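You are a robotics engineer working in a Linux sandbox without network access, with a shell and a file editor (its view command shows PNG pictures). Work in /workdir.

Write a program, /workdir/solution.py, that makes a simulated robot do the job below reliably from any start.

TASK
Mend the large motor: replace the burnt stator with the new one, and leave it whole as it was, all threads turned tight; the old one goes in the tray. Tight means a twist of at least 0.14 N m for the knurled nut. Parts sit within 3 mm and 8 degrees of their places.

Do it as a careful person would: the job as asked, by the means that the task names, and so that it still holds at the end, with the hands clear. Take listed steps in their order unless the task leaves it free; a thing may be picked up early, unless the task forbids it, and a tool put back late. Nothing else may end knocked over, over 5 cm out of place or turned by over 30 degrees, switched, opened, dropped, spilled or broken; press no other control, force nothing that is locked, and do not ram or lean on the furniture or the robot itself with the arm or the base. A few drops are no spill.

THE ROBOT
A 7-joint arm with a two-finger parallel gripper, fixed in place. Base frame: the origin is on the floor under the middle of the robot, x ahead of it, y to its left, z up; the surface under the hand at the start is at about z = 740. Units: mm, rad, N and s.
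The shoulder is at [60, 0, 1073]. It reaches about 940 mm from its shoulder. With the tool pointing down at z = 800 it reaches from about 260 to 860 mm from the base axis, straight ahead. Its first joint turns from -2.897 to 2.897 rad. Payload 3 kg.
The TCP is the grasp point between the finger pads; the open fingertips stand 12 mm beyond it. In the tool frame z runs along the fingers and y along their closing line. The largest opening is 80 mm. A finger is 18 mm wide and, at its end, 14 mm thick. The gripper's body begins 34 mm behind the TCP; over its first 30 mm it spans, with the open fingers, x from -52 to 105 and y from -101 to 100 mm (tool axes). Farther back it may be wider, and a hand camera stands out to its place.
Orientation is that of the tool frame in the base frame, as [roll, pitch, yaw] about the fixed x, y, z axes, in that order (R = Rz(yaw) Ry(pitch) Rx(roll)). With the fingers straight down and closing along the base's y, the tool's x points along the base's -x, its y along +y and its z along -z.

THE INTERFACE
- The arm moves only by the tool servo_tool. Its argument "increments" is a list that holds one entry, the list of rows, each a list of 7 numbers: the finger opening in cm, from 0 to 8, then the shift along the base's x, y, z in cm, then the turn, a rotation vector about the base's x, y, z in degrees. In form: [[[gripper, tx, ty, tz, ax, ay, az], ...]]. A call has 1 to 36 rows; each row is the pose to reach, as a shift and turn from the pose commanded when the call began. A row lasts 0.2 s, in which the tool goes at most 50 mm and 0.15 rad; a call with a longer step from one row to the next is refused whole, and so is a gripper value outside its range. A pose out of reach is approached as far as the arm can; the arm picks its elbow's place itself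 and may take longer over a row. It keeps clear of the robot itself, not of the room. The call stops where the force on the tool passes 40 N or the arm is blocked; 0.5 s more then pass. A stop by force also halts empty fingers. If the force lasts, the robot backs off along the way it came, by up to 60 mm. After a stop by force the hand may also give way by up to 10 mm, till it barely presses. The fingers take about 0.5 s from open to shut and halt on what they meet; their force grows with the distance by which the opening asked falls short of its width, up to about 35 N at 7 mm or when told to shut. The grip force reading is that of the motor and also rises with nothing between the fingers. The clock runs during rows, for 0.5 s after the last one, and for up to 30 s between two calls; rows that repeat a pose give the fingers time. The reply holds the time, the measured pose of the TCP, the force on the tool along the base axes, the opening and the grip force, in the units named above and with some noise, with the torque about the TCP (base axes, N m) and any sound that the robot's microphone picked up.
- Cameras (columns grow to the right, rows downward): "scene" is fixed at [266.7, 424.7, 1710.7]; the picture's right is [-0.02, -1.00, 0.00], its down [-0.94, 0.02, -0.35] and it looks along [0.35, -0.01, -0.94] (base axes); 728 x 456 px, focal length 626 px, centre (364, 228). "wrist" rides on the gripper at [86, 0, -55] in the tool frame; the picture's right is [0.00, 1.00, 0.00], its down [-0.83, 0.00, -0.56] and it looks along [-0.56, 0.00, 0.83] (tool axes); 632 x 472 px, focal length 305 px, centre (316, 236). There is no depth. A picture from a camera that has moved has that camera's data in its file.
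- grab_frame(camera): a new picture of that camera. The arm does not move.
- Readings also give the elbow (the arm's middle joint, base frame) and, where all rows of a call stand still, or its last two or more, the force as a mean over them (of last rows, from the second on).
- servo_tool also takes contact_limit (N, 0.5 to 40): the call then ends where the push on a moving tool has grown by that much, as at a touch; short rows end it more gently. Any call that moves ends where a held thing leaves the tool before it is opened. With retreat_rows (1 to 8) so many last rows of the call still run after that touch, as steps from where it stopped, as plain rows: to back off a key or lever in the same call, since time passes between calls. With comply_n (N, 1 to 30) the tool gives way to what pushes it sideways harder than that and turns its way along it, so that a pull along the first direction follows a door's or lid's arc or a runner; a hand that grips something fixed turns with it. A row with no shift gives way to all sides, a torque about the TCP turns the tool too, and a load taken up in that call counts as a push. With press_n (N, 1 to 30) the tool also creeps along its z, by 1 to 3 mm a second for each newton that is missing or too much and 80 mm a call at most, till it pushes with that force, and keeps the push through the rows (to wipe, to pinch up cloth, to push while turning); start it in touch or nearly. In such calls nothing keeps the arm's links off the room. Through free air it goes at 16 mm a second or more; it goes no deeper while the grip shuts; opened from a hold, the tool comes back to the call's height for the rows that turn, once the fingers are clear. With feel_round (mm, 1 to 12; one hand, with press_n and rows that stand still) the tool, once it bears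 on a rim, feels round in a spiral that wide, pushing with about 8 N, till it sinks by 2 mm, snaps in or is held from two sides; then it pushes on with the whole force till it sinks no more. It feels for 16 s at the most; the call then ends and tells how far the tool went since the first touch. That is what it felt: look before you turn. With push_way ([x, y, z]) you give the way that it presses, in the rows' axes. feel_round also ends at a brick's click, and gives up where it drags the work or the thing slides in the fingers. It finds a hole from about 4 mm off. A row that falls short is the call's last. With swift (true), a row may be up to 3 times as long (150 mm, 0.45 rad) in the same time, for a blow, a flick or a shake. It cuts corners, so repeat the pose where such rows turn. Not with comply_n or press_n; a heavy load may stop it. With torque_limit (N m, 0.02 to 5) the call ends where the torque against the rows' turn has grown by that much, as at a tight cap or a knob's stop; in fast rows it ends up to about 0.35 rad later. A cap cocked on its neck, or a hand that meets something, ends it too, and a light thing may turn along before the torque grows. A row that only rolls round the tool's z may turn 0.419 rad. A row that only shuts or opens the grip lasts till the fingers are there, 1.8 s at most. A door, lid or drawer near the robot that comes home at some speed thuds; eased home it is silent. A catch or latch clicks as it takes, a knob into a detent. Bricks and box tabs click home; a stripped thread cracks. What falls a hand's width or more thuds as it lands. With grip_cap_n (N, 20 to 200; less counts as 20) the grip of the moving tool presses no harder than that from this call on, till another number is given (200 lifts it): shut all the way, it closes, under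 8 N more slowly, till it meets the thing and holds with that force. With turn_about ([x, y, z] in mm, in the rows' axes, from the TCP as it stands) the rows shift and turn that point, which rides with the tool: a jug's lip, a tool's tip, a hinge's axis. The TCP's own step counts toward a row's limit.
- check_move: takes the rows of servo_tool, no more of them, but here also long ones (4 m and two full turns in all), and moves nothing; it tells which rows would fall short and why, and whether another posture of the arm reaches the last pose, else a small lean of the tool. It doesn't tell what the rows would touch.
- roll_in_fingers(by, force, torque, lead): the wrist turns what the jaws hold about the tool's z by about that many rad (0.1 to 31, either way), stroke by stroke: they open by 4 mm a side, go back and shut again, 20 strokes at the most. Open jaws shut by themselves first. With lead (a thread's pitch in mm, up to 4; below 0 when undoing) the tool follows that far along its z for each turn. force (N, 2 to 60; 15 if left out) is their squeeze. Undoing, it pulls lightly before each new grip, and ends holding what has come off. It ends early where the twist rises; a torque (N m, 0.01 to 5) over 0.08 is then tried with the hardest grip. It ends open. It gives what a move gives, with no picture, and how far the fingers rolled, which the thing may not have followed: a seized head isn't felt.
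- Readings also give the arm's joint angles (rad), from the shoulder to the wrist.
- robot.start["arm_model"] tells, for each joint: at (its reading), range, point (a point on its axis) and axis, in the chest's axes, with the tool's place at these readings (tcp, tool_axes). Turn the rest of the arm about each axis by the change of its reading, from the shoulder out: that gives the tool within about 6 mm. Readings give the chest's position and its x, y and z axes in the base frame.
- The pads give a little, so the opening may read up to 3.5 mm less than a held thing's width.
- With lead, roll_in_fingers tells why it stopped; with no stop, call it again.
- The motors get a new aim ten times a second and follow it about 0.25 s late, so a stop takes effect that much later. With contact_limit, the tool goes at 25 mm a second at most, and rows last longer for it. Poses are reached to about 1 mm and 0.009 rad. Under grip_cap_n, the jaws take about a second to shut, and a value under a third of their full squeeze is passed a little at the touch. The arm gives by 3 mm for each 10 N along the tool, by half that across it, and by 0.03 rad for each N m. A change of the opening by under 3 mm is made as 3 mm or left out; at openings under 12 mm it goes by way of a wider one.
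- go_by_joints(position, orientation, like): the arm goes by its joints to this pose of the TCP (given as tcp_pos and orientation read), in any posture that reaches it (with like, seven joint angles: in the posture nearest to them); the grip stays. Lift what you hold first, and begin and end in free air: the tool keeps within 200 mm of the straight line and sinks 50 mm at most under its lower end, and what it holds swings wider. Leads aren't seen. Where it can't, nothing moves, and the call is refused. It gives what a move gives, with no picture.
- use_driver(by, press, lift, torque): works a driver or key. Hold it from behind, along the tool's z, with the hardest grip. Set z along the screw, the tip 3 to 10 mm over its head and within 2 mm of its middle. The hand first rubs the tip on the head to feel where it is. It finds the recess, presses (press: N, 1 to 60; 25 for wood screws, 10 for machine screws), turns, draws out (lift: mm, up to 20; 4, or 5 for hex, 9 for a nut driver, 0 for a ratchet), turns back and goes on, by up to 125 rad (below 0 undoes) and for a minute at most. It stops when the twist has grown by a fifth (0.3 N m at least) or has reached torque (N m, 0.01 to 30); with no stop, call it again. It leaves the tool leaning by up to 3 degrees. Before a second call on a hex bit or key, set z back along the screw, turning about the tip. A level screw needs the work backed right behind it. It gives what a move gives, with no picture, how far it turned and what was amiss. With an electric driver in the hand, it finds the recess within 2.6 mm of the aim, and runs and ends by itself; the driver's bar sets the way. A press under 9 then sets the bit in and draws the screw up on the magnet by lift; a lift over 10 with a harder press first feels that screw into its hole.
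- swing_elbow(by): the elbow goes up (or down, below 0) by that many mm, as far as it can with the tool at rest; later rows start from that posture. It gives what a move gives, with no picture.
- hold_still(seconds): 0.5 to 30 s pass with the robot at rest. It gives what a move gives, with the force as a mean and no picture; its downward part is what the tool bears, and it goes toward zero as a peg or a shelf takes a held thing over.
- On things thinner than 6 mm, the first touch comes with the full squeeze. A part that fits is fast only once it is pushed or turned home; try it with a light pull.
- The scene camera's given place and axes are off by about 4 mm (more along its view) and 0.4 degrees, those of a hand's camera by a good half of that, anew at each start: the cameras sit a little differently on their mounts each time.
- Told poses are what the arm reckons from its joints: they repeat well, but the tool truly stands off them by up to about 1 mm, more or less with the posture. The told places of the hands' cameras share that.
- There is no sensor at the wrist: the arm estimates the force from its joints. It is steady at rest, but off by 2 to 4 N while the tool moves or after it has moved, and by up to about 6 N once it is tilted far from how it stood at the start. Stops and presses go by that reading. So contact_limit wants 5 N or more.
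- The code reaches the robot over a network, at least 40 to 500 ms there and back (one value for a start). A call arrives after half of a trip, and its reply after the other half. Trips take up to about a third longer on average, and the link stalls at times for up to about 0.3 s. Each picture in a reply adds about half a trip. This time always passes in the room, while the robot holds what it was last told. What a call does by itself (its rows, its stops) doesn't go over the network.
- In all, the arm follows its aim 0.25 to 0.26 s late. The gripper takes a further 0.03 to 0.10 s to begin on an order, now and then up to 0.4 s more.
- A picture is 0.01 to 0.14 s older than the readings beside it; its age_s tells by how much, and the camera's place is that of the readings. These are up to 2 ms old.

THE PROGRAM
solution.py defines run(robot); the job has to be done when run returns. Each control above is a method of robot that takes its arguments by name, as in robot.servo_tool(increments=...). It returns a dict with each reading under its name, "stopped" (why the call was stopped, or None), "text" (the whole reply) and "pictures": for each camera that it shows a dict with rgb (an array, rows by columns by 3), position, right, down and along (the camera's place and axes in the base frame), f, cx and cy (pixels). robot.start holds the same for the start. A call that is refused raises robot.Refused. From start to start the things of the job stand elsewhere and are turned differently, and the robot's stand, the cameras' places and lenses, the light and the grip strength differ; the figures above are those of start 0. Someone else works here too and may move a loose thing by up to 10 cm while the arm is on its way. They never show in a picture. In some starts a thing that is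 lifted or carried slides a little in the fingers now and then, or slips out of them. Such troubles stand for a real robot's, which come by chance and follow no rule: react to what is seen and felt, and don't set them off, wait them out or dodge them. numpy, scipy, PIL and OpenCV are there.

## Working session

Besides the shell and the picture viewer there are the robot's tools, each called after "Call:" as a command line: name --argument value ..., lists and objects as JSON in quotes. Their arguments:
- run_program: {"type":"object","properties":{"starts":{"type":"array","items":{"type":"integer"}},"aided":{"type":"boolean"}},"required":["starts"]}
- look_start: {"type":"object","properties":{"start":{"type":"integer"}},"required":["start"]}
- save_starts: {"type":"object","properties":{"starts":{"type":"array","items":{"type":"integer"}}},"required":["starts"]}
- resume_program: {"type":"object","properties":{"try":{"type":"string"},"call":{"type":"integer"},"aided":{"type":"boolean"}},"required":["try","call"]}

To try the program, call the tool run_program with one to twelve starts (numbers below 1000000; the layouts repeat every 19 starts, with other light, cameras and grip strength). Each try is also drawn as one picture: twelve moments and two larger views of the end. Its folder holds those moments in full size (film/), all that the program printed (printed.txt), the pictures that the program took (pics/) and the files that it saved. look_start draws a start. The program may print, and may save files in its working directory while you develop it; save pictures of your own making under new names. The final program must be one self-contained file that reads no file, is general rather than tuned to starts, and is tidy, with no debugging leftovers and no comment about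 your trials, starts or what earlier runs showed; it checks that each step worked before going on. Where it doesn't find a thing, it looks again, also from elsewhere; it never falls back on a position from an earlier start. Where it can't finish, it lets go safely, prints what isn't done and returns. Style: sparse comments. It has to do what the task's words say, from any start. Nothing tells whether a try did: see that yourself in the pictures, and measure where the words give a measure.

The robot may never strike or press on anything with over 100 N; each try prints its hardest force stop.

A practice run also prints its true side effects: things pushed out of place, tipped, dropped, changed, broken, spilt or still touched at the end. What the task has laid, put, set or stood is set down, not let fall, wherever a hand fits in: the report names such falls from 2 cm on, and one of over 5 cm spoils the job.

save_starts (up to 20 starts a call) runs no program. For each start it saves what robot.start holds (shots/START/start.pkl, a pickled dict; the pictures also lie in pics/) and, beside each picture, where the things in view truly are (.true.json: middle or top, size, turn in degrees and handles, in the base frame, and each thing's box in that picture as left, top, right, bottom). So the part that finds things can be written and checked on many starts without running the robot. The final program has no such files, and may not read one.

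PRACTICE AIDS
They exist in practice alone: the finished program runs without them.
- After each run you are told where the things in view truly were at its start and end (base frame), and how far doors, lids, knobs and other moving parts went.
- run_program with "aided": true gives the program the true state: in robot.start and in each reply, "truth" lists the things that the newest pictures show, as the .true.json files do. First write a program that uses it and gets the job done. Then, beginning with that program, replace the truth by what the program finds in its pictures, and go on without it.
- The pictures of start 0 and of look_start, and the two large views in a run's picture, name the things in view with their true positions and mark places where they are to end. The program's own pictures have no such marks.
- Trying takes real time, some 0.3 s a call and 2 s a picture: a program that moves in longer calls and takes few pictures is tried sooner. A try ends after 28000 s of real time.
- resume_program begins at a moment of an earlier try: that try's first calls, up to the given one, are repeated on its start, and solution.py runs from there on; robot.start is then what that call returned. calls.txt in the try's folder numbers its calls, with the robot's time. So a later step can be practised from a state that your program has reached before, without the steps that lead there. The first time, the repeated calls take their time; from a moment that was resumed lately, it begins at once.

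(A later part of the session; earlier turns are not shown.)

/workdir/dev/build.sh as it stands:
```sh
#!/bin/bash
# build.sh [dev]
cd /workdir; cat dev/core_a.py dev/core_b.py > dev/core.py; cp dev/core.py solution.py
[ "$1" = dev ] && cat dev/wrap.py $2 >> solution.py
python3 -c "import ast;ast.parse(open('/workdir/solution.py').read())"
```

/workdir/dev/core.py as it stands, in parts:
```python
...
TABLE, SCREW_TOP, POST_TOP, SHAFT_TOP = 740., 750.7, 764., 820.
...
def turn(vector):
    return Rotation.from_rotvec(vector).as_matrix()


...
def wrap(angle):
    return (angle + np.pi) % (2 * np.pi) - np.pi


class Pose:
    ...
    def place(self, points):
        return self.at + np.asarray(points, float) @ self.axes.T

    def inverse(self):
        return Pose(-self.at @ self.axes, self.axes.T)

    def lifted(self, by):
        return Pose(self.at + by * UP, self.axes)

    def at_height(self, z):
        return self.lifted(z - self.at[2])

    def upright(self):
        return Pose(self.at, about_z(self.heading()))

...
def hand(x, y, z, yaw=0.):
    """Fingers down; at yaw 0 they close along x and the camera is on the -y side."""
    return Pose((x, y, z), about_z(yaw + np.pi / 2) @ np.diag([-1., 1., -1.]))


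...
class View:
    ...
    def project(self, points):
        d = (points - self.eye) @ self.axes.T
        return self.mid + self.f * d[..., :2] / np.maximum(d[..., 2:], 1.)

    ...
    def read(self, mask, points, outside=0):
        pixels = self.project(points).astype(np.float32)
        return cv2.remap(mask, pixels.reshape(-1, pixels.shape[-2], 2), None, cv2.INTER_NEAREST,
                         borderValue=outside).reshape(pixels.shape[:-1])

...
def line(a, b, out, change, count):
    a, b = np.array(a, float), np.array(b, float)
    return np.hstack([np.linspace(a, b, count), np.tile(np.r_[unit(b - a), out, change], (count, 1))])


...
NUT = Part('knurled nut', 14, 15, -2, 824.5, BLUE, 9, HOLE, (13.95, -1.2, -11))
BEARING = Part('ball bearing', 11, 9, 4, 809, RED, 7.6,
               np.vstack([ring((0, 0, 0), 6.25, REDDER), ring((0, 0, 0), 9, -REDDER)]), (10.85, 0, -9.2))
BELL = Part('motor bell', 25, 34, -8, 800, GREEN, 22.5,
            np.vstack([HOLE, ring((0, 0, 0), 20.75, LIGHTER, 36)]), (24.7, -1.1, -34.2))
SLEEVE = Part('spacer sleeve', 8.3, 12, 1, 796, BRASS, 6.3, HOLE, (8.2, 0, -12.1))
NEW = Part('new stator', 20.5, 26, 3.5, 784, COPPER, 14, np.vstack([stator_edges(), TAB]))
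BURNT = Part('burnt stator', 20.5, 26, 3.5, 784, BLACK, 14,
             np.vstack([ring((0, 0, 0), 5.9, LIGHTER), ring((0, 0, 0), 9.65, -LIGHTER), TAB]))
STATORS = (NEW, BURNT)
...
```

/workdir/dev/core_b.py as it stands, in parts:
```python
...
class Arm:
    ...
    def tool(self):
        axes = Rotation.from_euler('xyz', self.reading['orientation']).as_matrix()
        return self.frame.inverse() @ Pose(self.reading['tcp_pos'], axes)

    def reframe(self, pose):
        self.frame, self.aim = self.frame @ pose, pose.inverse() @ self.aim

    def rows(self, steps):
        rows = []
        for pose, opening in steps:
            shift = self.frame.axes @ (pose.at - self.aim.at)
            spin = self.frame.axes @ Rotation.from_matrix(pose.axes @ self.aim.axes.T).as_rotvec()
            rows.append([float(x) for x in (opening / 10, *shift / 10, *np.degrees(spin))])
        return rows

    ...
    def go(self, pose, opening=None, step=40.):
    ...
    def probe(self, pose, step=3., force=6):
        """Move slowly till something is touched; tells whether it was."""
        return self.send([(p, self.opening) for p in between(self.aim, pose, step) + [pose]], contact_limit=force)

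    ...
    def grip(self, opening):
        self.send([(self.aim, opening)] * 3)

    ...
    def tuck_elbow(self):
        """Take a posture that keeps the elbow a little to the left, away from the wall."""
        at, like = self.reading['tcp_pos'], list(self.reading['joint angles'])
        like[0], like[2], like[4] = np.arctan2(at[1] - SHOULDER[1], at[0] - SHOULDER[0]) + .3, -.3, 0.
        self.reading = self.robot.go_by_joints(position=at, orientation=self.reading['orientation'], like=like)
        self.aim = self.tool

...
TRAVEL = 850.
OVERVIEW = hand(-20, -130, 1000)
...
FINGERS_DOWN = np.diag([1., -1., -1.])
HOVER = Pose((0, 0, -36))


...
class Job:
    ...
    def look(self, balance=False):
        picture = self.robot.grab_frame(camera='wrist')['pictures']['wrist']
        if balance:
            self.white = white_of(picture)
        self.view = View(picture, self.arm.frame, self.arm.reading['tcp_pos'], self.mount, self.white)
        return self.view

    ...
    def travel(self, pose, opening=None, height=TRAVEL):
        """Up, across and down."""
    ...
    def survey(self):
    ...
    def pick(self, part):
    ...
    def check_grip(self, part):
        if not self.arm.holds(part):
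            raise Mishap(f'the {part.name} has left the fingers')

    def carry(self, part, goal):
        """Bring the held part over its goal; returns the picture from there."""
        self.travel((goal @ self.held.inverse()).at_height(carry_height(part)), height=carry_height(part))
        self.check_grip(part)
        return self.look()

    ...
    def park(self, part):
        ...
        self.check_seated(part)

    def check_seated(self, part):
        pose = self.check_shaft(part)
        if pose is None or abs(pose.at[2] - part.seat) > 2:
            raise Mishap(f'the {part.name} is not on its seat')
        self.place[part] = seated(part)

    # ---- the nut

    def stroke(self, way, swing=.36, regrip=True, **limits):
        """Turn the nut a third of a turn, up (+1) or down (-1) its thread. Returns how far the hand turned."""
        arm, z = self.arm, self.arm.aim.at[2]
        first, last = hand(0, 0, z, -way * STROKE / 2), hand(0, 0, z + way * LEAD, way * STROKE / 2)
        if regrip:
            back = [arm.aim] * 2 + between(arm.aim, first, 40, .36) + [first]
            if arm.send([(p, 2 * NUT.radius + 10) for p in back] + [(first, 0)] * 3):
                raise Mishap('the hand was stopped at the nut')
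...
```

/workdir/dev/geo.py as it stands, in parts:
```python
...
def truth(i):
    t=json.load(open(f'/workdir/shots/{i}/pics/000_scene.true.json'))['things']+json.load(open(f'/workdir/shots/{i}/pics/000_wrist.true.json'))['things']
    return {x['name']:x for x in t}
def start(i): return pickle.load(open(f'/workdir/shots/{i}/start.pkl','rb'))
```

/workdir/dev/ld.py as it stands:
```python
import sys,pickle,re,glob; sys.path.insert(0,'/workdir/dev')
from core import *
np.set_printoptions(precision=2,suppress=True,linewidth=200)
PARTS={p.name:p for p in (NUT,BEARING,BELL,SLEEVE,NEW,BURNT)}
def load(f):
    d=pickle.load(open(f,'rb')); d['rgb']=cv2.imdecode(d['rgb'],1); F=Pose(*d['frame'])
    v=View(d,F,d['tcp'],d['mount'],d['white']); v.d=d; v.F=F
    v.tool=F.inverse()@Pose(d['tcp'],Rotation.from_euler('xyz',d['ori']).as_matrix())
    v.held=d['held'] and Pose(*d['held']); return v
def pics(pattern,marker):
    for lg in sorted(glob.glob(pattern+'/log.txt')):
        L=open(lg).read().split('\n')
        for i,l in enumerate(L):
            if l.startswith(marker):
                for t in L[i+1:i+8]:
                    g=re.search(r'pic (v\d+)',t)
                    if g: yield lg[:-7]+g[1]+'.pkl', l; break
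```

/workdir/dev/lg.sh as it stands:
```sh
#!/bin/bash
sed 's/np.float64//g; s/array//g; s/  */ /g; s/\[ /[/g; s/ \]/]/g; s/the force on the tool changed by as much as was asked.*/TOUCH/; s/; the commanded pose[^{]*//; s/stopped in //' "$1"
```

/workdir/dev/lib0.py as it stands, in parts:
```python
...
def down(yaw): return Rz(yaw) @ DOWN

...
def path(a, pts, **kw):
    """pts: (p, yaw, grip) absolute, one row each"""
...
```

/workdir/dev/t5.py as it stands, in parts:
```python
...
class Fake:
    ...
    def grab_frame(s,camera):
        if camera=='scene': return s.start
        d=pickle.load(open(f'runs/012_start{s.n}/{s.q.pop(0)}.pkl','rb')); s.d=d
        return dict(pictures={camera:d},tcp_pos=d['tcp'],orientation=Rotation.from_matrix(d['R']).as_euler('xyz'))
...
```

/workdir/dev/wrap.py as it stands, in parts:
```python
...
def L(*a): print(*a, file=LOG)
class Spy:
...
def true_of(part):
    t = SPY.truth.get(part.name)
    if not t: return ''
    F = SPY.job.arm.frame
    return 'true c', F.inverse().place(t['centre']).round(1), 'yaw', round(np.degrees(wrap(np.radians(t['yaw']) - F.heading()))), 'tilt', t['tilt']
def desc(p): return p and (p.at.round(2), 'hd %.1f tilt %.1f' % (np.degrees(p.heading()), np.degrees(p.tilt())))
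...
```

Call:
run_program --starts '[16,4,8]'

```text
start 16: the program ran to its end; ended at 27 s after 14 calls; force stops 0; side effects: none; picture: runs/019_start16/film.png
truly, at the start (base frame, mm): new stator middle [548.0, 484.0, 752.0], turned 31.0 degrees; motor bell middle [484.0, 395.0, 783.0], turned -45.0 degrees; knurled nut middle [484.0, 395.0, 817.0], turned -45.0 degrees; burnt stator middle [479.0, 390.0, 771.0], turned -45.0 degrees; scrap top [587.0, 330.0, 744.0], turned -15.0 degrees
truly, at the end (base frame, mm): new stator middle [548.0, 484.0, 752.0], turned 31.0 degrees; spacer sleeve middle [484.0, 395.0, 790.0], turned -45.0 degrees; motor bell middle [484.0, 395.0, 783.0], turned -45.0 degrees; ball bearing middle [484.0, 395.0, 804.0], turned -45.0 degrees; knurled nut middle [484.0, 395.0, 817.0], turned -45.0 degrees; burnt stator middle [479.0, 390.0, 771.0], turned -45.0 degrees; scrap top [587.0, 330.0, 744.0], turned -15.0 degrees; tray middle [587.0, 330.0, 752.0], turned -15.0 degrees; yellow plug middle [279.0, 522.0, 745.0], turned -45.0 degrees; charging lead middle [351.0, 595.0, 743.0]; yellow plug middle [250.0, 550.0, 745.0], turned -45.0 degrees; charging lead middle [323.0, 623.0, 743.0]; yellow plug middle [424.0, 668.0, 745.0], turned -45.0 degrees; yellow plug middle [396.0, 696.0, 745.0], turned -45.0 degrees; yellow plug middle [222.0, 578.0, 745.0], turned -45.0 degrees; charging lead middle [295.0, 651.0, 743.0]
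before [-0.18 -0.38  0.98  2.49  0.4   0.9  -0.17] -63.0 4.5
after [ 0.77 -0.22  0.04  2.51  0.01  0.84  0.12] 33.0 6.8
[  0.   0. 910.] [ 0.72  0.3   0.03  2.12 -0.01  0.73 -0.1 ] -41.0 9.8
[  0.   0. 850.] [ 0.56  0.43  0.2   2.13 -0.16  0.61 -1.09] -16.0 12.4
[  0.   0. 850.] [ 0.95  0.42 -0.19  2.13  0.14  0.61  0.9 ] -63.0 16.6
[ -20. -130. 1000.] [ 0.9  -0.21 -0.13  2.5  -0.03  0.86 -0.07] -51.0 19.1
[  0.   0. 850.] [ 0.91  0.42 -0.15  2.12  0.12  0.61 -0.18] -59.0 20.9
[150.  40. 850.] [ 0.6   0.59 -0.08  1.83  0.07  0.72 -0.87] 8.0 22.7
[-100. -200.  850.] [ 0.95 -0.02  0.01  2.81 -0.    0.35  0.11] -69.0 25.3
[  0.   0. 850.] [ 0.84  0.42 -0.09  2.13  0.06  0.6  -0.15] -50.0 27.2
clock 27.2

start 4: the program ran to its end; ended at 22 s after 12 calls; force stops 1, the hardest at 40 N; side effects: none; picture: runs/019_start4/film.png
truly, at the start (base frame, mm): new stator middle [201.0, 750.0, 752.0], turned 16.0 degrees; motor bell middle [213.0, 572.0, 783.0], turned 0.0 degrees; ball bearing middle [213.0, 572.0, 804.0], turned 0.0 degrees; knurled nut middle [213.0, 572.0, 817.0], turned 0.0 degrees; burnt stator middle [213.0, 565.0, 771.0], turned 0.0 degrees; scrap top [322.0, 469.0, 744.0], turned 15.0 degrees; tray middle [322.0, 469.0, 752.0], turned 15.0 degrees
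truly, at the end (base frame, mm): new stator middle [201.0, 750.0, 752.0], turned 16.0 degrees; spacer sleeve middle [213.0, 572.0, 790.0], turned 0.0 degrees; motor bell middle [213.0, 572.0, 783.0], turned 0.0 degrees; ball bearing middle [213.0, 572.0, 804.0], turned 0.0 degrees; knurled nut middle [213.0, 572.0, 817.0], turned 0.0 degrees; burnt stator middle [213.0, 565.0, 771.0], turned 0.0 degrees; scrap top [322.0, 469.0, 744.0], turned 15.0 degrees; tray middle [322.0, 469.0, 752.0], turned 15.0 degrees; motor leaflet middle [188.0, 913.0, 873.0], turned -3.0 degrees; charging lead middle [-22.0, 619.0, 743.0]; yellow plug middle [-22.0, 722.0, 745.0], turned 0.0 degrees; charging lead middle [-62.0, 619.0, 743.0]; yellow plug middle [-62.0, 516.0, 745.0], turned 0.0 degrees; yellow plug middle [-62.0, 722.0, 745.0], turned 0.0 degrees
before [ 1.37 -0.14  0.01  2.43 -0.    0.85  0.16] 50.0 4.2
after [ 1.59 -0.15 -0.22  2.43 -0.04  0.85  0.2 ] 60.0 5.3
[  0.   0. 910.] [ 1.5   0.34 -0.2   2.08  0.09  0.74 -0.35] -133.0 8.4
[  0.   0. 850.] [ 1.35  0.44 -0.04  2.08  0.03  0.61 -1.41] -112.0 11.0
[  0.   0. 850.] [ 1.74  0.49 -0.43  2.07  0.33  0.65  0.59] -162.0 15.3
[ -20. -130. 1000.] [ 1.68 -0.19 -0.41  2.47 -0.1   0.85 -0.25] -135.0 17.9
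[  0.   0. 850.] [ 1.67  0.48 -0.36  2.07  0.27  0.64 -0.47] -153.0 19.8
Traceback (most recent call last):
  File "solution.py", line 1055, in run
    try: _run(SPY)
         ~~~~^^^^^
  File "solution.py", line 1067, in _run
    a.go(q); p(q.at)
    ~~~~^^^
  File "solution.py", line 346, in go
    raise Mishap(f"the arm stopped on its way ({self.reading['stopped'] or 'out of reach'})")
<run_path>.Mishap: the arm stopped on its way (stopped in row 5: the force on the tool passed its limit at 40 N (the readings are from after the stop); the commanded pose is now the measured one)

clock 21.5

start 8: the program ran to its end; ended at 33 s after 14 calls; force stops 0; side effects: none; picture: runs/019_start8/film.png
truly, at the start (base frame, mm): new stator middle [540.0, 275.0, 752.0], turned -73.0 degrees; motor bell middle [661.0, 431.0, 783.0], turned -45.0 degrees; ball bearing middle [661.0, 431.0, 804.0], turned -45.0 degrees; knurled nut middle [661.0, 431.0, 817.0], turned -45.0 degrees; burnt stator middle [656.0, 426.0, 771.0], turned -45.0 degrees; scrap top [750.0, 378.0, 744.0], turned -46.0 degrees
truly, at the end (base frame, mm): new stator middle [540.0, 275.0, 752.0], turned -73.0 degrees; spacer sleeve middle [661.0, 431.0, 790.0], turned -45.0 degrees; motor bell middle [661.0, 431.0, 783.0], turned -45.0 degrees; ball bearing middle [661.0, 431.0, 804.0], turned -45.0 degrees; knurled nut middle [661.0, 431.0, 817.0], turned -45.0 degrees; burnt stator middle [656.0, 426.0, 771.0], turned -45.0 degrees; scrap top [750.0, 378.0, 744.0], turned -46.0 degrees; tray middle [750.0, 378.0, 752.0], turned -46.0 degrees; yellow plug middle [455.0, 557.0, 745.0], turned -45.0 degrees; charging lead middle [528.0, 630.0, 743.0]; yellow plug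 middle [427.0, 586.0, 745.0], turned -45.0 degrees; charging lead middle [500.0, 658.0, 743.0]; yellow plug middle [601.0, 703.0, 745.0], turned -45.0 degrees; motor leaflet middle [831.0, 693.0, 873.0], turned -42.0 degrees; yellow plug middle [573.0, 731.0, 745.0], turned -45.0 degrees; yellow plug middle [399.0, 614.0, 745.0], turned -45.0 degrees
before [ 0.49  0.24  0.2   1.94 -0.06  0.96  0.13] 32.0 5.7
after [ 0.9   0.25 -0.24  1.94  0.07  0.96  0.04] 4.0 7.5
[  0.   0. 910.] [ 0.74  0.76 -0.16  1.37  0.13  1.03 -0.28] -118.0 12.2
[  0.   0. 850.] [ 0.6   0.84  0.03  1.38 -0.02  0.92 -1.31] -93.0 15.3
[  0.   0. 850.] [ 0.89  0.88 -0.36  1.37  0.34  0.96  0.72] -143.0 19.9
[ -20. -130. 1000.] [ 0.84  0.24 -0.25  1.95  0.07  0.96 -0.28] -140.0 22.9
[  0.   0. 850.] [ 0.78  0.85 -0.21  1.38  0.19  0.93 -0.32] -124.0 25.1
[142.35  21.28 850.  ] [ 0.5   1.16 -0.11  0.8   0.11  1.19 -0.93] -43.0 27.3
[-100. -200.  850.] [ 0.98  0.31 -0.24  2.33  0.14  0.52 -0.21] -164.0 30.4
[  0.   0. 850.] [ 0.76  0.85 -0.18  1.37  0.17  0.94 -0.31] -120.0 32.8
clock 32.8
```

```bash
cd /workdir
cat dev/e2.py | head -30; grep -n 'burnt\|>> pick new' runs/018_start6/log.txt | cut -c1-60 | tail -4; grep -B1 '>> pick new' runs/018_start6/log.txt | cut -c1-60;  python3 - <<'E'
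import sys; sys.path.insert(0,'/workdir/dev')
from ld import *
out=[]
for f in ('runs/018_start9/v022.pkl','runs/018_start14/v033.pkl'):
    v=load(f); print(v.tool.at)
    x,y=np.meshgrid(np.arange(-400.,300,1.5),np.arange(300.,-420,-1.5)); g=np.stack([x,y,0*x+740],-1)
    px=v.project(g).astype(np.float32); im=cv2.remap(v.d['rgb'],px,None,cv2.INTER_LINEAR)
    for k in range(-400,301,100):
        cv2.line(im,(int((k+400)/1.5),0),(int((k+400)/1.5),480),(255,255,0) if k==0 else (90,90,90),1); cv2.line(im,(0,int((300-k)/1.5)),(470,int((300-k)/1.5)),(255,255,0) if k==0 else (90,90,90),1)
    out.append(im)
cv2.imwrite('/tmp/a.png',np.hstack(out)[...,::-1])
E
```

```text
def run(robot):
    global SPY
    SPY = Spy(robot); j = Job.__new__(Job); j.robot = SPY; j.arm = a = Arm(SPY); SPY.job = j; j.held = None; j.mount = j.white = None
    a.reframe(Pose((519.42, 431.12, 0), about_z(np.radians(-44.87))))
    a.grip(57)
    def probe(x, y, yaw):
        a.go(hand(x, y, 792, np.radians(yaw)))
        t = a.probe(hand(x, y, 764, np.radians(yaw)), step=4, force=5)
        p = a.tool.inverse().place((0, 0, 820))
        L('@', p.round(), 'TOUCH' if t else 'free')
        a.go(hand(x, y, 792, np.radians(yaw)))
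    a.go(hand(0, 62, 850))
    for d, yaws in ((62, range(-120, 121, 20)), (76, range(120, -121, -20)), (90, range(-105, 106, 15)), (104, range(105, -106, -15))):
        for yaw in yaws: probe(0, d, yaw)
    a.go(hand(0, 104, 850, -1.5)); a.go(hand(-48, 0, 850, -1.5))
    for d, yaws in ((46, (-130, -110, -90, -70, -50)), (56, (-50, -70, -90, -110, -130))):
        for yaw in yaws: probe(-d, 0, yaw)
    a.go(hand(-56, 0, 850, -1.5))
179:    fit burnt stator [ -0.04   0.   784.33] hd -90.2 til
180:>> plan_grip burnt stator (array([ -0.04,   0.  , 784.33
186:>> scrap burnt stator
193:>> pick new stator
118 234.1 servo  [140.2  -1.  850.4] yaw -50.1 tilt 0.1 F [-
>> pick new stator
[-10.1  143.45 874.7 ]
[ -19.55 -130.45  999.6 ]
```

View /tmp/a.png

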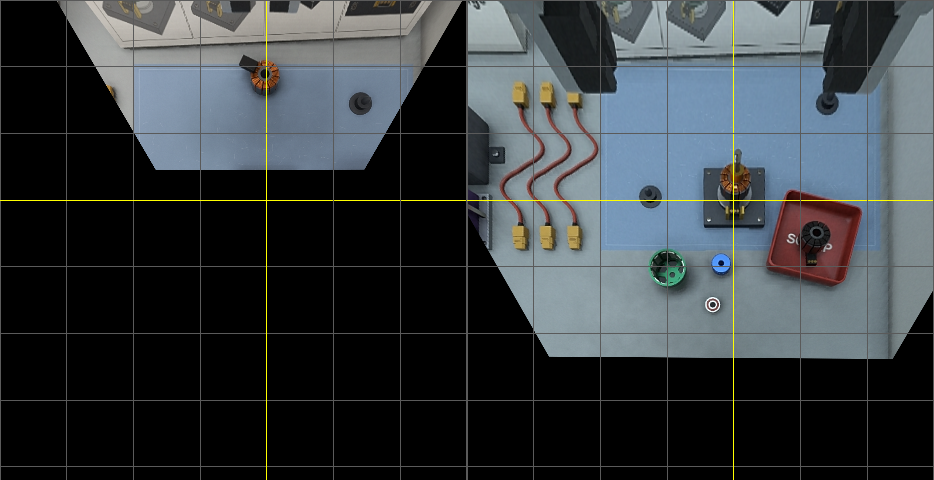

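```bash
cd /workdir; cat >> dev/wrap.py <<'E'
def restore(robot, folder, pic):
    global SPY
    SPY = Spy(robot); d = pickle.load(open(f'/workdir/runs/{folder}/v{pic:03d}.pkl', 'rb'))
    if 'wrist' not in (robot.start.get('pictures') or {}): SPY.start = dict(robot.start, pictures=robot.grab_frame(camera='wrist')['pictures'])
    j = Job(SPY); j.arm.reframe(Pose(*d['frame'])); j.mount, j.white = d['mount'], d['white']
    return j
def guarded(f):
    def run(robot):
        try: f(robot)
        except Exception: L(traceback.format_exc()); print(traceback.format_exc()[-600:])
    return run
E
dev/lg.sh runs/018_start6/log.txt | grep 'TOUCH' | head -5 | cut -c1-80
cat > dev/e4.py <<'E'

@guarded
def run(robot):
    j = restore(robot, '018_start6', 17); a = j.arm
    j.travel(OVERVIEW); a.tuck_elbow()
    def pitched(x, y, z, yaw, p): return hand(x, y, z, yaw) @ Pose(axes=turn([0, p, 0]))
    X, Y = -200, -190
    for yaw in (0,):
        a.go(hand(X, Y, 850, yaw), 30)
        for deg in (25, 35, 45, 55, -35, -45, -55, -65):
            top = pitched(X, Y, 810, yaw, np.radians(deg))
            L('check', SPY.r.check_move(increments=[a.rows([(top, 30), (top.at_height(755), 30)])]))
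            try: a.go(top)
            except Mishap as m: L('!!', m); continue
            t = a.probe(top.at_height(745), step=5, force=5)
            L('@', deg, 'x axis z %.2f' % a.tool.axes[2, 0], 'tcp height %.1f' % (a.tool.at[2] - TABLE), t, np.array(a.reading['joint angles']))
            a.go(top)
    a.go(hand(X, Y, 850))
E
dev/build.sh dev dev/e4.py
```

```text
68 150.4 servo {'conta': 6} [-19.6 -100. 752.6] yaw -0.1 tilt 0.1 F [-1.3 -0.1 0
80 168.7 servo {'conta': 6} [-32.2 -157.5 752.9] yaw -0.0 tilt 0.1 F [-2.3 1.1 -
92 190.0 servo {'conta': 6} [-92.3 -112.3 765.5] yaw 0.0 tilt 0.1 F [-1.8 1.3 0.
104 209.6 servo {'conta': 6} [36.7 -114.2 752.9] yaw 0.0 tilt 0.1 F [-3.6 -0.1 0
116 231.0 servo {'conta': 6} [141.2 0.2 772.4] yaw -49.6 tilt 0.2 F [-2.3 0.1 -1
```

Call:
resume_program --try "018_start6" --call 118 --aided true

```text
start 6: the program ran to its end; ended at 277 s after 31 calls; force stops 0; side effects: none; picture: runs/020_start6/film.png
truly, at the start (base frame, mm): new stator middle [475.0, 534.0, 752.0], turned 132.0 degrees; motor bell middle [590.0, 431.0, 783.0], turned -45.0 degrees; ball bearing middle [590.0, 431.0, 804.0], turned -45.0 degrees; knurled nut middle [590.0, 431.0, 817.0], turned -45.0 degrees; burnt stator middle [585.0, 425.0, 771.0], turned -45.0 degrees; scrap top [689.0, 331.0, 744.0], turned -50.0 degrees
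truly, at the end (base frame, mm): new stator middle [475.0, 534.0, 752.0], turned 132.0 degrees; spacer sleeve middle [536.0, 324.0, 746.0], turned -45.0 degrees; motor bell middle [446.0, 417.0, 757.0], turned -45.0 degrees; ball bearing middle [456.0, 342.0, 744.0], turned -45.0 degrees; knurled nut middle [506.0, 374.0, 747.0], turned -104.0 degrees; burnt stator middle [683.0, 332.0, 756.0], turned -95.0 degrees; scrap top [689.0, 331.0, 744.0], turned -50.0 degrees; yellow plug middle [385.0, 557.0, 745.0], turned -45.0 degrees; yellow plug middle [356.0, 585.0, 745.0], turned -45.0 degrees; yellow plug middle [328.0, 614.0, 745.0], turned -45.0 degrees; charging lead middle [457.0, 630.0, 743.0]; charging lead middle [429.0, 658.0, 743.0]; charging lead middle [401.0, 687.0, 743.0]; yellow plug middle [530.0, 703.0, 745.0], turned -45.0 degrees; yellow plug middle [502.0, 731.0, 745.0], turned -45.0 degrees; yellow plug middle [474.0, 759.0, 745.0], turned -45.0 degrees
```

```bash
cd /workdir; dev/lg.sh runs/020_start6/log.txt | grep '^@\|!!'; grep '^check' runs/020_start6/log.txt | sed -n '1p;$p' | cut -c1-700
```

```text
@ 25 x axis z 0.42 tcp height 14.4 True [1.05 0.64 -0.03 2. 0.15 0.93 0.12]
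@ 35 x axis z 0.57 tcp height 14.7 True [1.02 0.73 -0.01 1.84 0.14 1.18 0.12]
@ 45 x axis z 0.71 tcp height 14.4 True [0.98 0.84 0.01 1.66 0.14 1.41 0.13]
@ 55 x axis z 0.82 tcp height 17.7 True [0.95 0.96 0.03 1.46 0.14 1.66 0.14]
@ -35 x axis z -0.57 tcp height 42.5 True [1.57 0.64 -0.45 2.57 0.01 -0.58 0.47]
!! the arm stopped on its way (out of reach)
!! the arm stopped on its way (out of reach)
!! the arm stopped on its way (out of reach)
check {'stopped': None, 'text': 'every row is in reach', 'every row is in reach': '', 'truth': [{'name': 'new stator', 'centre': [475.0, 534.0, 752.0], 'size': [41.0, 55.0, 26.0], 'yaw': 132.0, 'tilt': 10, 'foot_top_z': [734.0, 769.0]}, {'name': 'motor bell', 'centre': [446.0, 417.0, 757.0], 'size': [50.0, 50.0, 34.0], 'yaw': -45.0, 'tilt': 0, 'foot_top_z': [740.0, 774.0]}, {'name': 'knurled nut', 'centre': [506.0, 374.0, 747.0], 'size': [28.0, 28.0, 15.0], 'yaw': -104.0, 'tilt': 0, 'foot_top_z': [740.0, 755.0]}, {'name': 'burnt stator', 'centre': [683.0, 332.0, 756.0], 'size': [41.0, 55.0, 26.0], 'yaw': -95.0, 'tilt': 10, 'foot_top_z': [738.0, 773.0]}, {'name': 'scrap', 'top': [689.0, 331.0
check {'stopped': None, 'text': 'would fall short: row 1, 2 (row 1: joint 6 at its end (1 is at the shoulder); short by 1.0 mm and 0.489 rad; another posture of the arm reaches the last pose)', 'would fall short': 'row 1, 2 (row 1: joint 6 at its end (1 is at the shoulder); short by 1.0 mm and 0.489 rad; another posture of the arm reaches the last pose)', 'truth': [{'name': 'new stator', 'centre': [475.0, 534.0, 752.0], 'size': [41.0, 55.0, 26.0], 'yaw': 132.0, 'tilt': 10, 'foot_top_z': [734.0, 769.0]}, {'name': 'motor bell', 'centre': [446.0, 417.0, 757.0], 'size': [50.0, 50.0, 34.0], 'yaw': -45.0, 'tilt': 0, 'foot_top_z': [740.0, 774.0]}, {'name':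 'knurled nut', 'centre': [506.0, 374.0, 74
```

```bash
cd /workdir; cat > dev/e4.py <<'E'

@guarded
def run(robot):
    j = restore(robot, '018_start6', 17); a = j.arm
    j.travel(OVERVIEW); a.tuck_elbow()
    def pitched(x, y, z, yaw, p): return hand(x, y, z, yaw) @ Pose(axes=turn([0, p, 0]))
    X, Y = -200, -200
    for yaw, degs in ((np.pi / 2, (-25, -30, -35, -40, -48, 50)), (-np.pi / 2, (-30, 50))):
        a.go(hand(X, Y, 850, yaw), 30)
        for deg in degs:
            top = pitched(X, Y, 815, yaw, np.radians(deg))
            try: a.go(top)
            except Mishap as m: L('!!', m); continue
            t = a.probe(top.at_height(745), step=5, force=5)
            L('@', deg, 'tcp height %.1f' % (a.tool.at[2] - TABLE), (a.reading['stopped'] or 'reach')[-60:-50], np.array(a.reading['joint angles']), a.frame.inverse().place(a.reading['elbow'])[0].round())
            a.go(top)
        a.go(hand(X, Y, 850, yaw))
    for X, Y in ((-100, -290), (-150, -250), (-100, -200)):
      for yaw in (-90, -60, -30, 30, 60, 90):
        a.go(hand(X, Y, 870, np.radians(yaw)))
        steps = [(pitched(X, Y, z, np.radians(yaw), np.radians(d)), 30) for z, d in ((760, 0), (756, 48), (756, -30))]
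        L('@', X, Y, yaw, SPY.r.check_move(increments=[a.rows(steps)])['text'][:110])
E
dev/build.sh dev dev/e4.py
```

```text
(no output)
```

Call:
resume_program --try "018_start6" --call 118 --aided true

```text
start 6: the program ran to its end; ended at 349 s after 67 calls; force stops 2, the hardest at 40 N; side effects: none; picture: runs/021_start6/film.png
truly, at the start (base frame, mm): new stator middle [475.0, 534.0, 752.0], turned 132.0 degrees; motor bell middle [590.0, 431.0, 783.0], turned -45.0 degrees; ball bearing middle [590.0, 431.0, 804.0], turned -45.0 degrees; knurled nut middle [590.0, 431.0, 817.0], turned -45.0 degrees; burnt stator middle [585.0, 425.0, 771.0], turned -45.0 degrees; scrap top [689.0, 331.0, 744.0], turned -50.0 degrees
truly, at the end (base frame, mm): new stator middle [475.0, 534.0, 752.0], turned 132.0 degrees; spacer sleeve middle [536.0, 324.0, 746.0], turned -45.0 degrees; motor bell middle [446.0, 417.0, 757.0], turned -45.0 degrees; ball bearing middle [456.0, 342.0, 744.0], turned -45.0 degrees; knurled nut middle [506.0, 374.0, 747.0], turned -104.0 degrees; burnt stator middle [683.0, 332.0, 756.0], turned -95.0 degrees; scrap top [689.0, 331.0, 744.0], turned -50.0 degrees; yellow plug middle [385.0, 557.0, 745.0], turned -45.0 degrees; yellow plug middle [356.0, 585.0, 745.0], turned -45.0 degrees; yellow plug middle [328.0, 614.0, 745.0], turned -45.0 degrees; charging lead middle [457.0, 630.0, 743.0]; charging lead middle [429.0, 658.0, 743.0]; tray middle [689.0, 331.0, 752.0], turned -50.0 degrees; charging lead middle [401.0, 687.0, 743.0]; yellow plug middle [530.0, 703.0, 745.0], turned -45.0 degrees; yellow plug middle [502.0, 731.0, 745.0], turned -45.0 degrees
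```

```bash
cd /workdir; dev/lg.sh runs/021_start6/log.txt | grep '^@\|!!'; dev/lg.sh runs/021_start6/log.txt | grep -o 'elb [-0-9]*' | sort -k2 -n | tail -1
```

```text
@ -25 tcp height 14.9 ose now li [0.56 0.56 0.44 2.34 0.78 0.29 -2.17] -53.0
@ -30 tcp height 14.7 ose now li [0.5 0.58 0.47 2.32 0.86 0.35 -2.29] -39.0
@ -35 tcp height 15.0 ose now li [0.41 0.61 0.53 2.31 0.94 0.4 -2.4] -21.0
@ -40 tcp height 23.2 ose now li [0.34 0.61 0.56 2.3 0.97 0.47 -2.45] -8.0
@ -48 tcp height 37.9 ose now li [0.24 0.62 0.61 2.3 1.03 0.59 -2.54] 12.0
@ 50 tcp height 14.3 after the [1.57 0.72 -0.3 2.03 -0.65 1.01 -0.53] -243.0
@ -30 tcp height 14.3 after the [2.12 0.9 -0.86 2.21 0.36 0.62 1.83] -329.0
@ 50 tcp height 36.6 ose now li [1.18 0.57 -0.35 2.25 1.45 1.06 0.42] -135.0
@ -100 -290 -90 every row is in reach
@ -100 -290 -60 every row is in reach
@ -100 -290 -30 every row is in reach
@ -100 -290 30 every row is in reach
@ -100 -290 60 every row is in reach
@ -100 -290 90 every row is in reach
@ -150 -250 -90 every row is in reach
@ -150 -250 -60 every row is in reach
@ -150 -250 -30 every row is in reach
@ -150 -250 30 every row is in reach
@ -150 -250 60 every row is in reach
@ -150 -250 90 every row is in reach
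@ -100 -200 -90 every row is in reach
@ -100 -200 -60 every row is in reach
@ -100 -200 -30 every row is in reach
@ -100 -200 30 every row is in reach
@ -100 -200 60 every row is in reach
@ -100 -200 90 every row is in reach
elb 13
```

```bash
cd /workdir; grep -B3 -A3 'passed its limit' runs/021_start6/log.txt | sed 's/  */ /g' | cut -c1-330
```

```text
@ -48 tcp height 37.9 ose now li [ 0.24 0.62 0.61 2.3 1.03 0.59 -2.54] 12.0
18 270.9 servo [-200.1 -200.2 814.7] yaw 90.0 tilt 48.1 F [-1.3 -0.7 1.6] Tz -0.03 w 30.2 elb 2 
19 274.6 servo [-200.3 -200.2 815.3] yaw 89.7 tilt 50.0 F [-6. 0.6 -1.4] Tz 0.04 w 30.2 elb -225 
20 278.2 servo {'conta': 5} [-200.8 -200.4 754.3] yaw 89.7 tilt 50.0 F [-4.9 1.6 -0.4] Tz -0.15 w 30.2 elb -243 stopped in row 15: the force on the tool passed its limit at 40 N (the readings are from after the stop); the 
@ 50 tcp height 14.3 after the [ 1.57 0.72 -0.3 2.03 -0.65 1.01 -0.53] -243.0
21 279.4 servo [-199.7 -199.7 815.2] yaw 89.8 tilt 50.0 F [-5.2 2.8 -1.6] Tz -0.2 w 30.2 elb -222 
22 281.7 servo [-199.8 -199.3 849.4] yaw 90.2 tilt 0.2 F [-2.5 0.4 -0.4] Tz -0.01 w 30.2 elb -115 
23 287.5 servo [-199.8 -199.3 849.9] yaw -90.1 tilt 0.1 F [-2.8 0.1 0.2] Tz -0.16 w 30.2 elb -160 
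24 289.4 servo [-199.4 -199.2 815.3] yaw -90.1 tilt 30.0 F [-2.1 -0.3 -1. ] Tz 0.09 w 30.2 elb -288 
25 292.9 servo {'conta': 5} [-199.3 -199.5 754.3] yaw -90.1 tilt 30.0 F [-2. 2. -1.6] Tz -0.08 w 30.2 elb -329 stopped in row 15: the force on the tool passed its limit at 40 N (the readings are from after the stop); the 
@ -30 tcp height 14.3 after the [ 2.12 0.9 -0.86 2.21 0.36 0.62 1.83] -329.0
26 294.1 servo [-200.2 -200. 814.9] yaw -90.1 tilt 30.0 F [-2.3 1.7 0.1] Tz -0.09 w 30.2 elb -314 
27 297.2 servo [-200. -199.9 815.8] yaw -90.0 tilt 50.0 F [-0.3 -0.3 0. ] Tz 0.0 w 30.2 elb -128 
```

```bash
cd /workdir
python3 - <<'E'
s=open('/workdir/dev/core_b.py').read()
s=s.replace('''HOVER = Pose((0, 0, -36))
''','''HOVER, PAD = Pose((0, 0, -36)), Pose((0, 0, 8))
# How far the hand can lean close to the table, with its camera up and down.
LEANS = np.radians([48, -32])


def leaning(pad, lean=0.):
    """The hand's pose when it leans about its closing line through `pad`."""
    return pad @ Pose(axes=turn([0, lean, 0])) @ PAD.inverse()
''')
s=s.replace('''    # ---- the nut
''','''    # ---- fallen parts

    def quarter_turn(self, part, pad, first, last):
        """Grip leaning one way and set down leaning the other; the part settles by the rest."""
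        arm = self.arm
        arm.grip(2 * part.radius + 7)
        arm.go(leaning(pad, first))
        arm.grip(0)
        self.check_grip(part)
        for lean in (first, last):
            arm.go(leaning(pad.at_height(TABLE + 40), lean))
        arm.probe(leaning(pad.at_height(TABLE + 4), last), step=2)
        self.check_grip(part)

    # ---- the nut
''')
open('/workdir/dev/core_b.py','w').write(s)
E
cat > dev/e5.py <<'E'

MID = {NUT: 6, BELL: 17, SLEEVE: 6, BEARING: 4.5, NEW: 10, BURNT: 10}
def centre(j, part): return j.arm.frame.inverse().place(SPY.truth[part.name]['centre'])
def shots(j, part, tag):
    a = j.arm; a.go(a.aim.at_height(TRAVEL), step=15); c = centre(j, part)
    for dx, dy, z, yaw in ((0, -25, 875, 0), (30, -60, 850, 0), (0, 0, 860, 1.2), (0, 0, 860, -1.0), (0, 0, 860, 2.4)):
        a.go(hand(c[0] + dx, c[1] + dy, z, yaw)); j.look(); L('@pic', SPY.pic, part.name, tag, *true_of(part))
def tumble_test(j, part, spot, yaw, leans):
    a = j.arm; pad = hand(*spot, 0, yaw); ahead = pad.axes[:, 0] * np.sign(leans[0])
    j.pick(part)
    tool = Pose(pad.at, pad.axes); goal = (tool @ j.held); goal = goal.at_height(TABLE + part.height)
    j.carry(part, goal); a.go((goal @ j.held.inverse()).lifted(20)); a.probe((goal @ j.held.inverse()).lifted(-6))
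    up = part.height - MID[part]
    def q(p, h):
        j.quarter_turn(part, p.at_height(TABLE + max(h, 11)), *leans); L('@q', part.name, 'pad', (a.tool @ PAD).at, 'w', a.reading['grip_width'], *true_of(part))
    def off():
        a.grip(2 * part.radius + 12); L('@open', *true_of(part)); a.go(leaning((a.tool @ PAD).upright() @ Pose(axes=FINGERS_DOWN)).lifted(3)); j.carried = None
    q(pad, up); pad = Pose(pad.at + ahead * (part.radius * .17 - max(11 - up, 0)), pad.axes); q(pad, part.radius); off()
    shots(j, part, 'inverted')
    for h, tag in ((MID[part], 'side'), (part.radius, 'upright')):
        c = centre(j, part); pad = hand(c[0], c[1], TABLE + max(h, 7), yaw)
        if part in STATORS: pad = hand(*(c[:2] + (7 * ahead[:2] * -1 if tag == 'side' else 0)), TABLE + h, yaw)
        j.travel(leaning(pad).lifted(40), 2 * part.radius + 14); a.probe(leaning(pad)); a.grip(0); L('@grip', a.reading['grip_width'], *true_of(part))
        q(pad, h); off(); shots(j, part, tag)
    j.place[part] = Pose(centre(j, part))
    j.pick(part); j.park(part)

@guarded
def run(robot):
    j = restore(robot, '018_start6', 17); a = j.arm
    j.travel(OVERVIEW); a.tuck_elbow()
    for p, xy in ((NUT, (-20, -100)), (BEARING, (-32, -157)), (BELL, (-92, -112)), (SLEEVE, (37, -114))): j.place[p] = Pose((*xy, 750))
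    j.place[BURNT] = Pose((140, 0, 760)); j.survey()
    for part, leans in ((BELL, LEANS), (NUT, LEANS), (SLEEVE, LEANS[::-1]), (BEARING, LEANS[::-1])):
        try: tumble_test(j, part, (-200, -200), 1.3, leans)
        except Mishap as m: L('!!', m); a.aim = a.tool; a.grip(70); j.carried = None; a.go(a.aim.lifted(80)); a.go(hand(-200, -200, 870)); 
E
dev/build.sh dev dev/e5.py
```

```text
(no output)
```

Call:
resume_program --try "018_start6" --call 118 --aided true

```text
start 6: the program ran to its end; ended at 974 s after 395 calls; force stops 0; side effects: none; picture: runs/022_start6/film.png
truly, at the start (base frame, mm): new stator middle [475.0, 534.0, 752.0], turned 132.0 degrees; motor bell middle [590.0, 431.0, 783.0], turned -45.0 degrees; ball bearing middle [590.0, 431.0, 804.0], turned -45.0 degrees; knurled nut middle [590.0, 431.0, 817.0], turned -45.0 degrees; burnt stator middle [585.0, 425.0, 771.0], turned -45.0 degrees; scrap top [689.0, 331.0, 744.0], turned -50.0 degrees
truly, at the end (base frame, mm): new stator middle [475.0, 534.0, 752.0], turned 132.0 degrees; spacer sleeve middle [585.0, 295.0, 746.0], turned 52.0 degrees; motor bell middle [520.0, 257.0, 757.0], turned 18.0 degrees; ball bearing middle [376.0, 416.0, 744.0], turned 8.0 degrees; knurled nut middle [399.0, 360.0, 747.0], turned -16.0 degrees; burnt stator middle [683.0, 332.0, 756.0], turned -95.0 degrees; scrap top [689.0, 331.0, 744.0], turned -50.0 degrees; yellow plug middle [385.0, 557.0, 745.0], turned -45.0 degrees; yellow plug middle [356.0, 585.0, 745.0], turned -45.0 degrees; yellow plug middle [328.0, 614.0, 745.0], turned -45.0 degrees; charging lead middle [457.0, 630.0, 743.0]; charging lead middle [429.0, 658.0, 743.0]; charging lead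 middle [401.0, 687.0, 743.0]; tray middle [689.0, 331.0, 752.0], turned -50.0 degrees; yellow plug middle [530.0, 703.0, 745.0], turned -45.0 degrees; yellow plug middle [502.0, 731.0, 745.0], turned -45.0 degrees
```

```bash
cd /workdir; dev/lg.sh runs/022_start6/log.txt | grep '^@\|!!\|passed its' | awk '!/@pic/ || (++n%5==0)' | cut -c1-140
```

```text
@q motor bell pad [-200.32 -200.12 767.61] w 49.7 true c [-200. -199.3 768.] yaw 75 tilt 80
@q motor bell pad [-195.54 -200.81 758.83] w 49.0 true c [-196.4 -200. 761.] yaw 86 tilt 170
@open true c [-193.6 -197.2 757.] yaw 96 tilt 180
@pic 9 motor bell inverted true c [-193.6 -197.2 757.] yaw 96 tilt 180
@grip 49.9 true c [-193.6 -197.2 757.] yaw 96 tilt 180
@q motor bell pad [-193.31 -197.07 766.81] w 49.7 true c [-192.9 -196.5 767.] yaw 79 tilt 100
@open true c [-186.5 -197.2 765.] yaw 75 tilt 90
@pic 14 motor bell side true c [-186.5 -197.2 765.] yaw 75 tilt 90
@grip 49.2 true c [-186.5 -197.2 765.] yaw 75 tilt 90
@q motor bell pad [-187.04 -197.6 761.02] w 49.0 true c [-187.3 -196.5 761.] yaw 64 tilt 10
@open true c [-192.2 -195.8 757.] yaw 64 tilt 0
@pic 19 motor bell upright true c [-192.2 -195.8 757.] yaw 64 tilt 0
@q knurled nut pad [-199.04 -199.38 753.71] w 27.1 true c [-202.1 -197.2 754.] yaw 59 tilt 80
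@q knurled nut pad [-200.19 -200.24 749.72] w 26.4 true c [-200.7 -200. 750.] yaw 119 tilt 170
@open true c [-201.4 -199.3 747.] yaw 119 tilt 180
@pic 30 knurled nut inverted true c [-201.4 -199.3 747.] yaw 119 tilt 180
@grip 26.4 true c [-202.1 -198.6 748.] yaw 119 tilt 180
@q knurled nut pad [-201.78 -199.79 754.69] w 26.4 true c [-204.9 -197.2 755.] yaw 85 tilt 100
@open true c [-202.1 -198.6 754.] yaw 74 tilt 90
@pic 35 knurled nut side true c [-202.1 -198.6 754.] yaw 74 tilt 90
@grip 26.4 true c [-202.1 -197.2 754.] yaw 74 tilt 90
@q knurled nut pad [-201.82 -197.6 748.03] w 26.4 true c [-202.8 -196.5 749.] yaw 30 tilt 10
@open true c [-200.7 -197.2 747.] yaw 29 tilt 0
@pic 40 knurled nut upright true c [-200.7 -197.2 747.] yaw 29 tilt 0
@q spacer sleeve pad [-199.57 -200.14 751.04] w 15.8 true c [-194.3 -200.7 749.] yaw 74 tilt 80
@q spacer sleeve pad [-196.96 -200.78 750.04] w 15.1 true c [-195.7 -200.7 747.] yaw 52 tilt 171
@open true c [-195. -201.5 746.] yaw 53 tilt 180
@pic 51 spacer sleeve inverted true c [-195. -201.5 746.] yaw 53 tilt 180
@grip 15.1 true c [-195. -200. 746.] yaw 52 tilt 180
@q spacer sleeve pad [-194.51 -201.44 750.77] w 14.9 true c [-190.1 -202.2 749.] yaw 70 tilt 100
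@open true c [-190.8 -201.5 748.] yaw 75 tilt 90
@pic 56 spacer sleeve side true c [-190.8 -201.5 748.] yaw 75 tilt 90
@grip 15.1 true c [-190.1 -200.8 748.] yaw 75 tilt 90
@q spacer sleeve pad [-190.8 -201.14 748.74] w 15.1 true c [-188. -201.5 748.] yaw 97 tilt 10
@open true c [-188.7 -200.8 746.] yaw 97 tilt 0
@pic 61 spacer sleeve upright true c [-188.7 -200.8 746.] yaw 97 tilt 0
@q ball bearing pad [-200.27 -199.91 752.46] w 20.6 true c [-194.3 -200.7 751.] yaw 74 tilt 89
@q ball bearing pad [-195.02 -201.65 749.15] w 19.7 true c [-195.7 -200.7 750.] yaw 97 tilt 170
@open true c [-197.2 -200.7 744.] yaw 99 tilt 180
@pic 72 ball bearing inverted true c [-197.2 -200.7 744.] yaw 99 tilt 180
@grip 19.7 true c [-196.4 -200. 745.] yaw 98 tilt 180
@q ball bearing pad [-197.6 -200.26 752.02] w 19.4 true c [-191.5 -200.8 751.] yaw 79 tilt 100
@open true c [-192.9 -200.8 750.] yaw 75 tilt 90
@pic 77 ball bearing side true c [-192.9 -200.8 750.] yaw 75 tilt 90
@grip 19.7 true c [-193.6 -200. 751.] yaw 75 tilt 90
@q ball bearing pad [-192.68 -201.05 748.97] w 19.7 true c [-192.2 -200. 748.] yaw 53 tilt 10
@open true c [-190.1 -200.8 744.] yaw 52 tilt 0
@pic 82 ball bearing upright true c [-190.1 -200.8 744.] yaw 52 tilt 0
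```

```bash
cd /workdir
cat >> dev/ld.py <<'E'
def tagged(pattern):
    for lg in sorted(glob.glob(pattern+'/log.txt')):
        for l in open(lg):
            g=re.match(r'@pic (\d+) (\w+ \w+) (\w+) true c \[(.*?)\] yaw (\S+) tilt (\S+)',l)
            if g: yield lg[:-7]+'v%03d.pkl'%int(g[1]), PARTS[g[2]], g[3], np.array(g[4].split(),float), float(g[5]), float(g[6])
def crop(v,c,half,n=200):
    px=v.project(np.array(c)); h=half*305/np.linalg.norm(v.eye-c); k=n/2/h
    M=np.array([[k,0,n/2-px[0]*k],[0,k,n/2-px[1]*k]]); return cv2.warpAffine(v.d['rgb'],M,(n,n),flags=cv2.INTER_CUBIC),M
E
python3 - <<'E'
import sys; sys.path.insert(0,'/workdir/dev')
from ld import *
T=list(tagged('runs/022_*')); rows=[]
for k in range(4):
    r=[]
    for i in (0,5,7,8,10):
        f,p,tag,c,*_=T[15*k+i]; r.append(crop(load(f),c,p.radius*1.5+4)[0][::-1,::-1])
    rows.append(np.hstack(r))
cv2.imwrite('/tmp/a.png',np.vstack(rows)[...,::-1])
E
```

```text
(no output)
```

View /tmp/a.png

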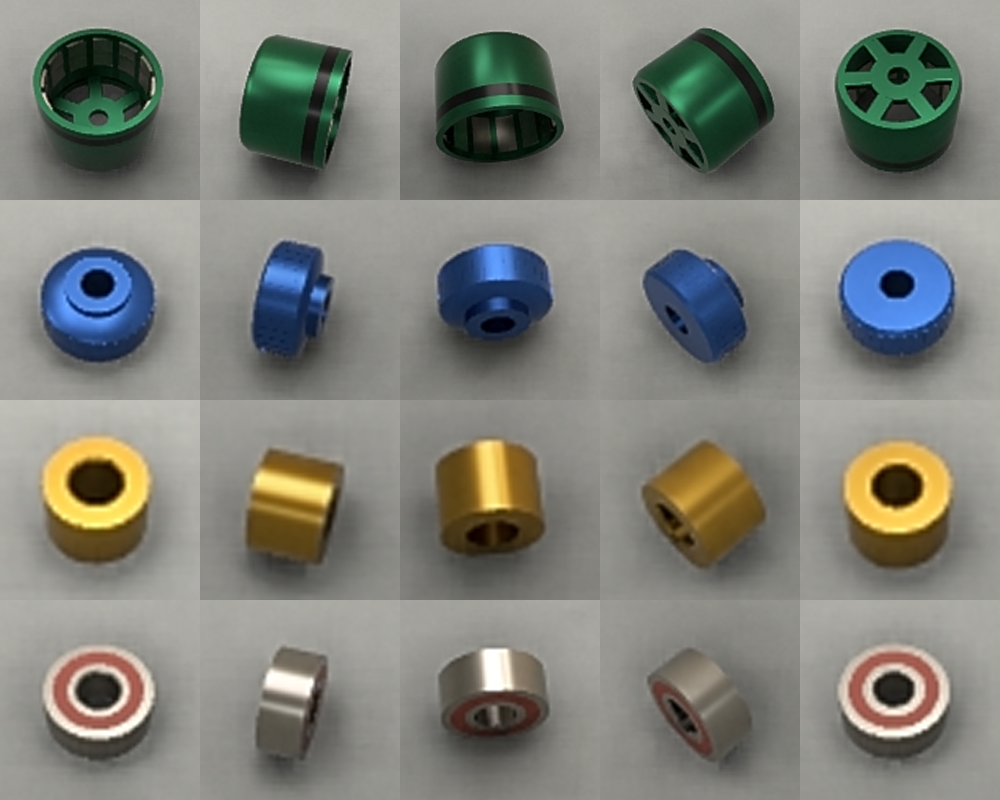

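```bash
cd /workdir; python3 - <<'E'
s=open('dev/e5.py').read()
s=s[:s.index('def tumble_test')]+'''
def stator_test(j, part, spot, yaw):
    a = j.arm; pad = hand(*spot, 0, yaw); X = pad.axes[:, 0]
    j.pick(part); j.park(part); j.pick(part); L('@held', desc(j.held))
    goal = (pad @ j.held).at_height(TABLE + part.height)
    j.carry(part, goal); a.go((goal @ j.held.inverse()).lifted(20)); a.probe((goal @ j.held.inverse()).lifted(-6))
    def q(p, h, leans):
        j.quarter_turn(part, p.at_height(TABLE + max(h, 11)), *leans); L('@q', part.name, 'pad', (a.tool @ PAD).at, 'w', a.reading['grip_width'], *true_of(part))
    def off():
        a.grip(2 * part.radius + 14); L('@open', *true_of(part)); a.go(leaning((a.tool @ PAD).upright() @ Pose(axes=FINGERS_DOWN)).lifted(3)); j.carried = None
    def on(p, h):
        j.travel(leaning(p.at_height(TABLE + h)).lifted(40), 2 * part.radius + 14); a.probe(leaning(p.at_height(TABLE + h))); a.grip(0); L('@grip', a.reading['grip_width'], *true_of(part))
    pad.at -= 2 * X
    q(pad, 14, LEANS[::-1]); q(pad, 20.5, LEANS[::-1]); off(); shots(j, part, 'inverted')
    pad.at[:2] = (centre(j, part) + 7 * X)[:2]
    on(pad, 10); q(pad, 10, LEANS); pad.at += 3.5 * X; q(pad, 20.5, LEANS); off(); shots(j, part, 'upright')
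    pad.at[:2] = (centre(j, part) - 9 * X)[:2]
    on(pad, 14); q(pad, 14, LEANS[::-1]); off(); a.go(a.aim.at_height(TRAVEL), step=15)
    shots(j, part, 'side')

@guarded
def run(robot):
    j = restore(robot, '018_start6', 17); a = j.arm
    j.travel(OVERVIEW); a.tuck_elbow()
    for p, xy in ((NUT, (-20, -100)), (BEARING, (-32, -157)), (BELL, (-92, -112)), (SLEEVE, (37, -114))): j.place[p] = Pose((*xy, 750))
    j.place[BURNT] = Pose((140, 0, 760)); j.survey()
    for part, spot in ((NEW, (-230, -170)), (BURNT, (-180, -260))):
        try: stator_test(j, part, spot, 1.3)
        except Mishap as m: L('!!', m); a.aim = a.tool; a.grip(70); j.carried = None; a.go(a.aim.lifted(80)); a.go(hand(-200, -200, 870))
    j.travel(OVERVIEW); j.look()
'''
open('dev/e6.py','w').write(s)
E
dev/build.sh dev dev/e6.py
```

```text
(no output)
```

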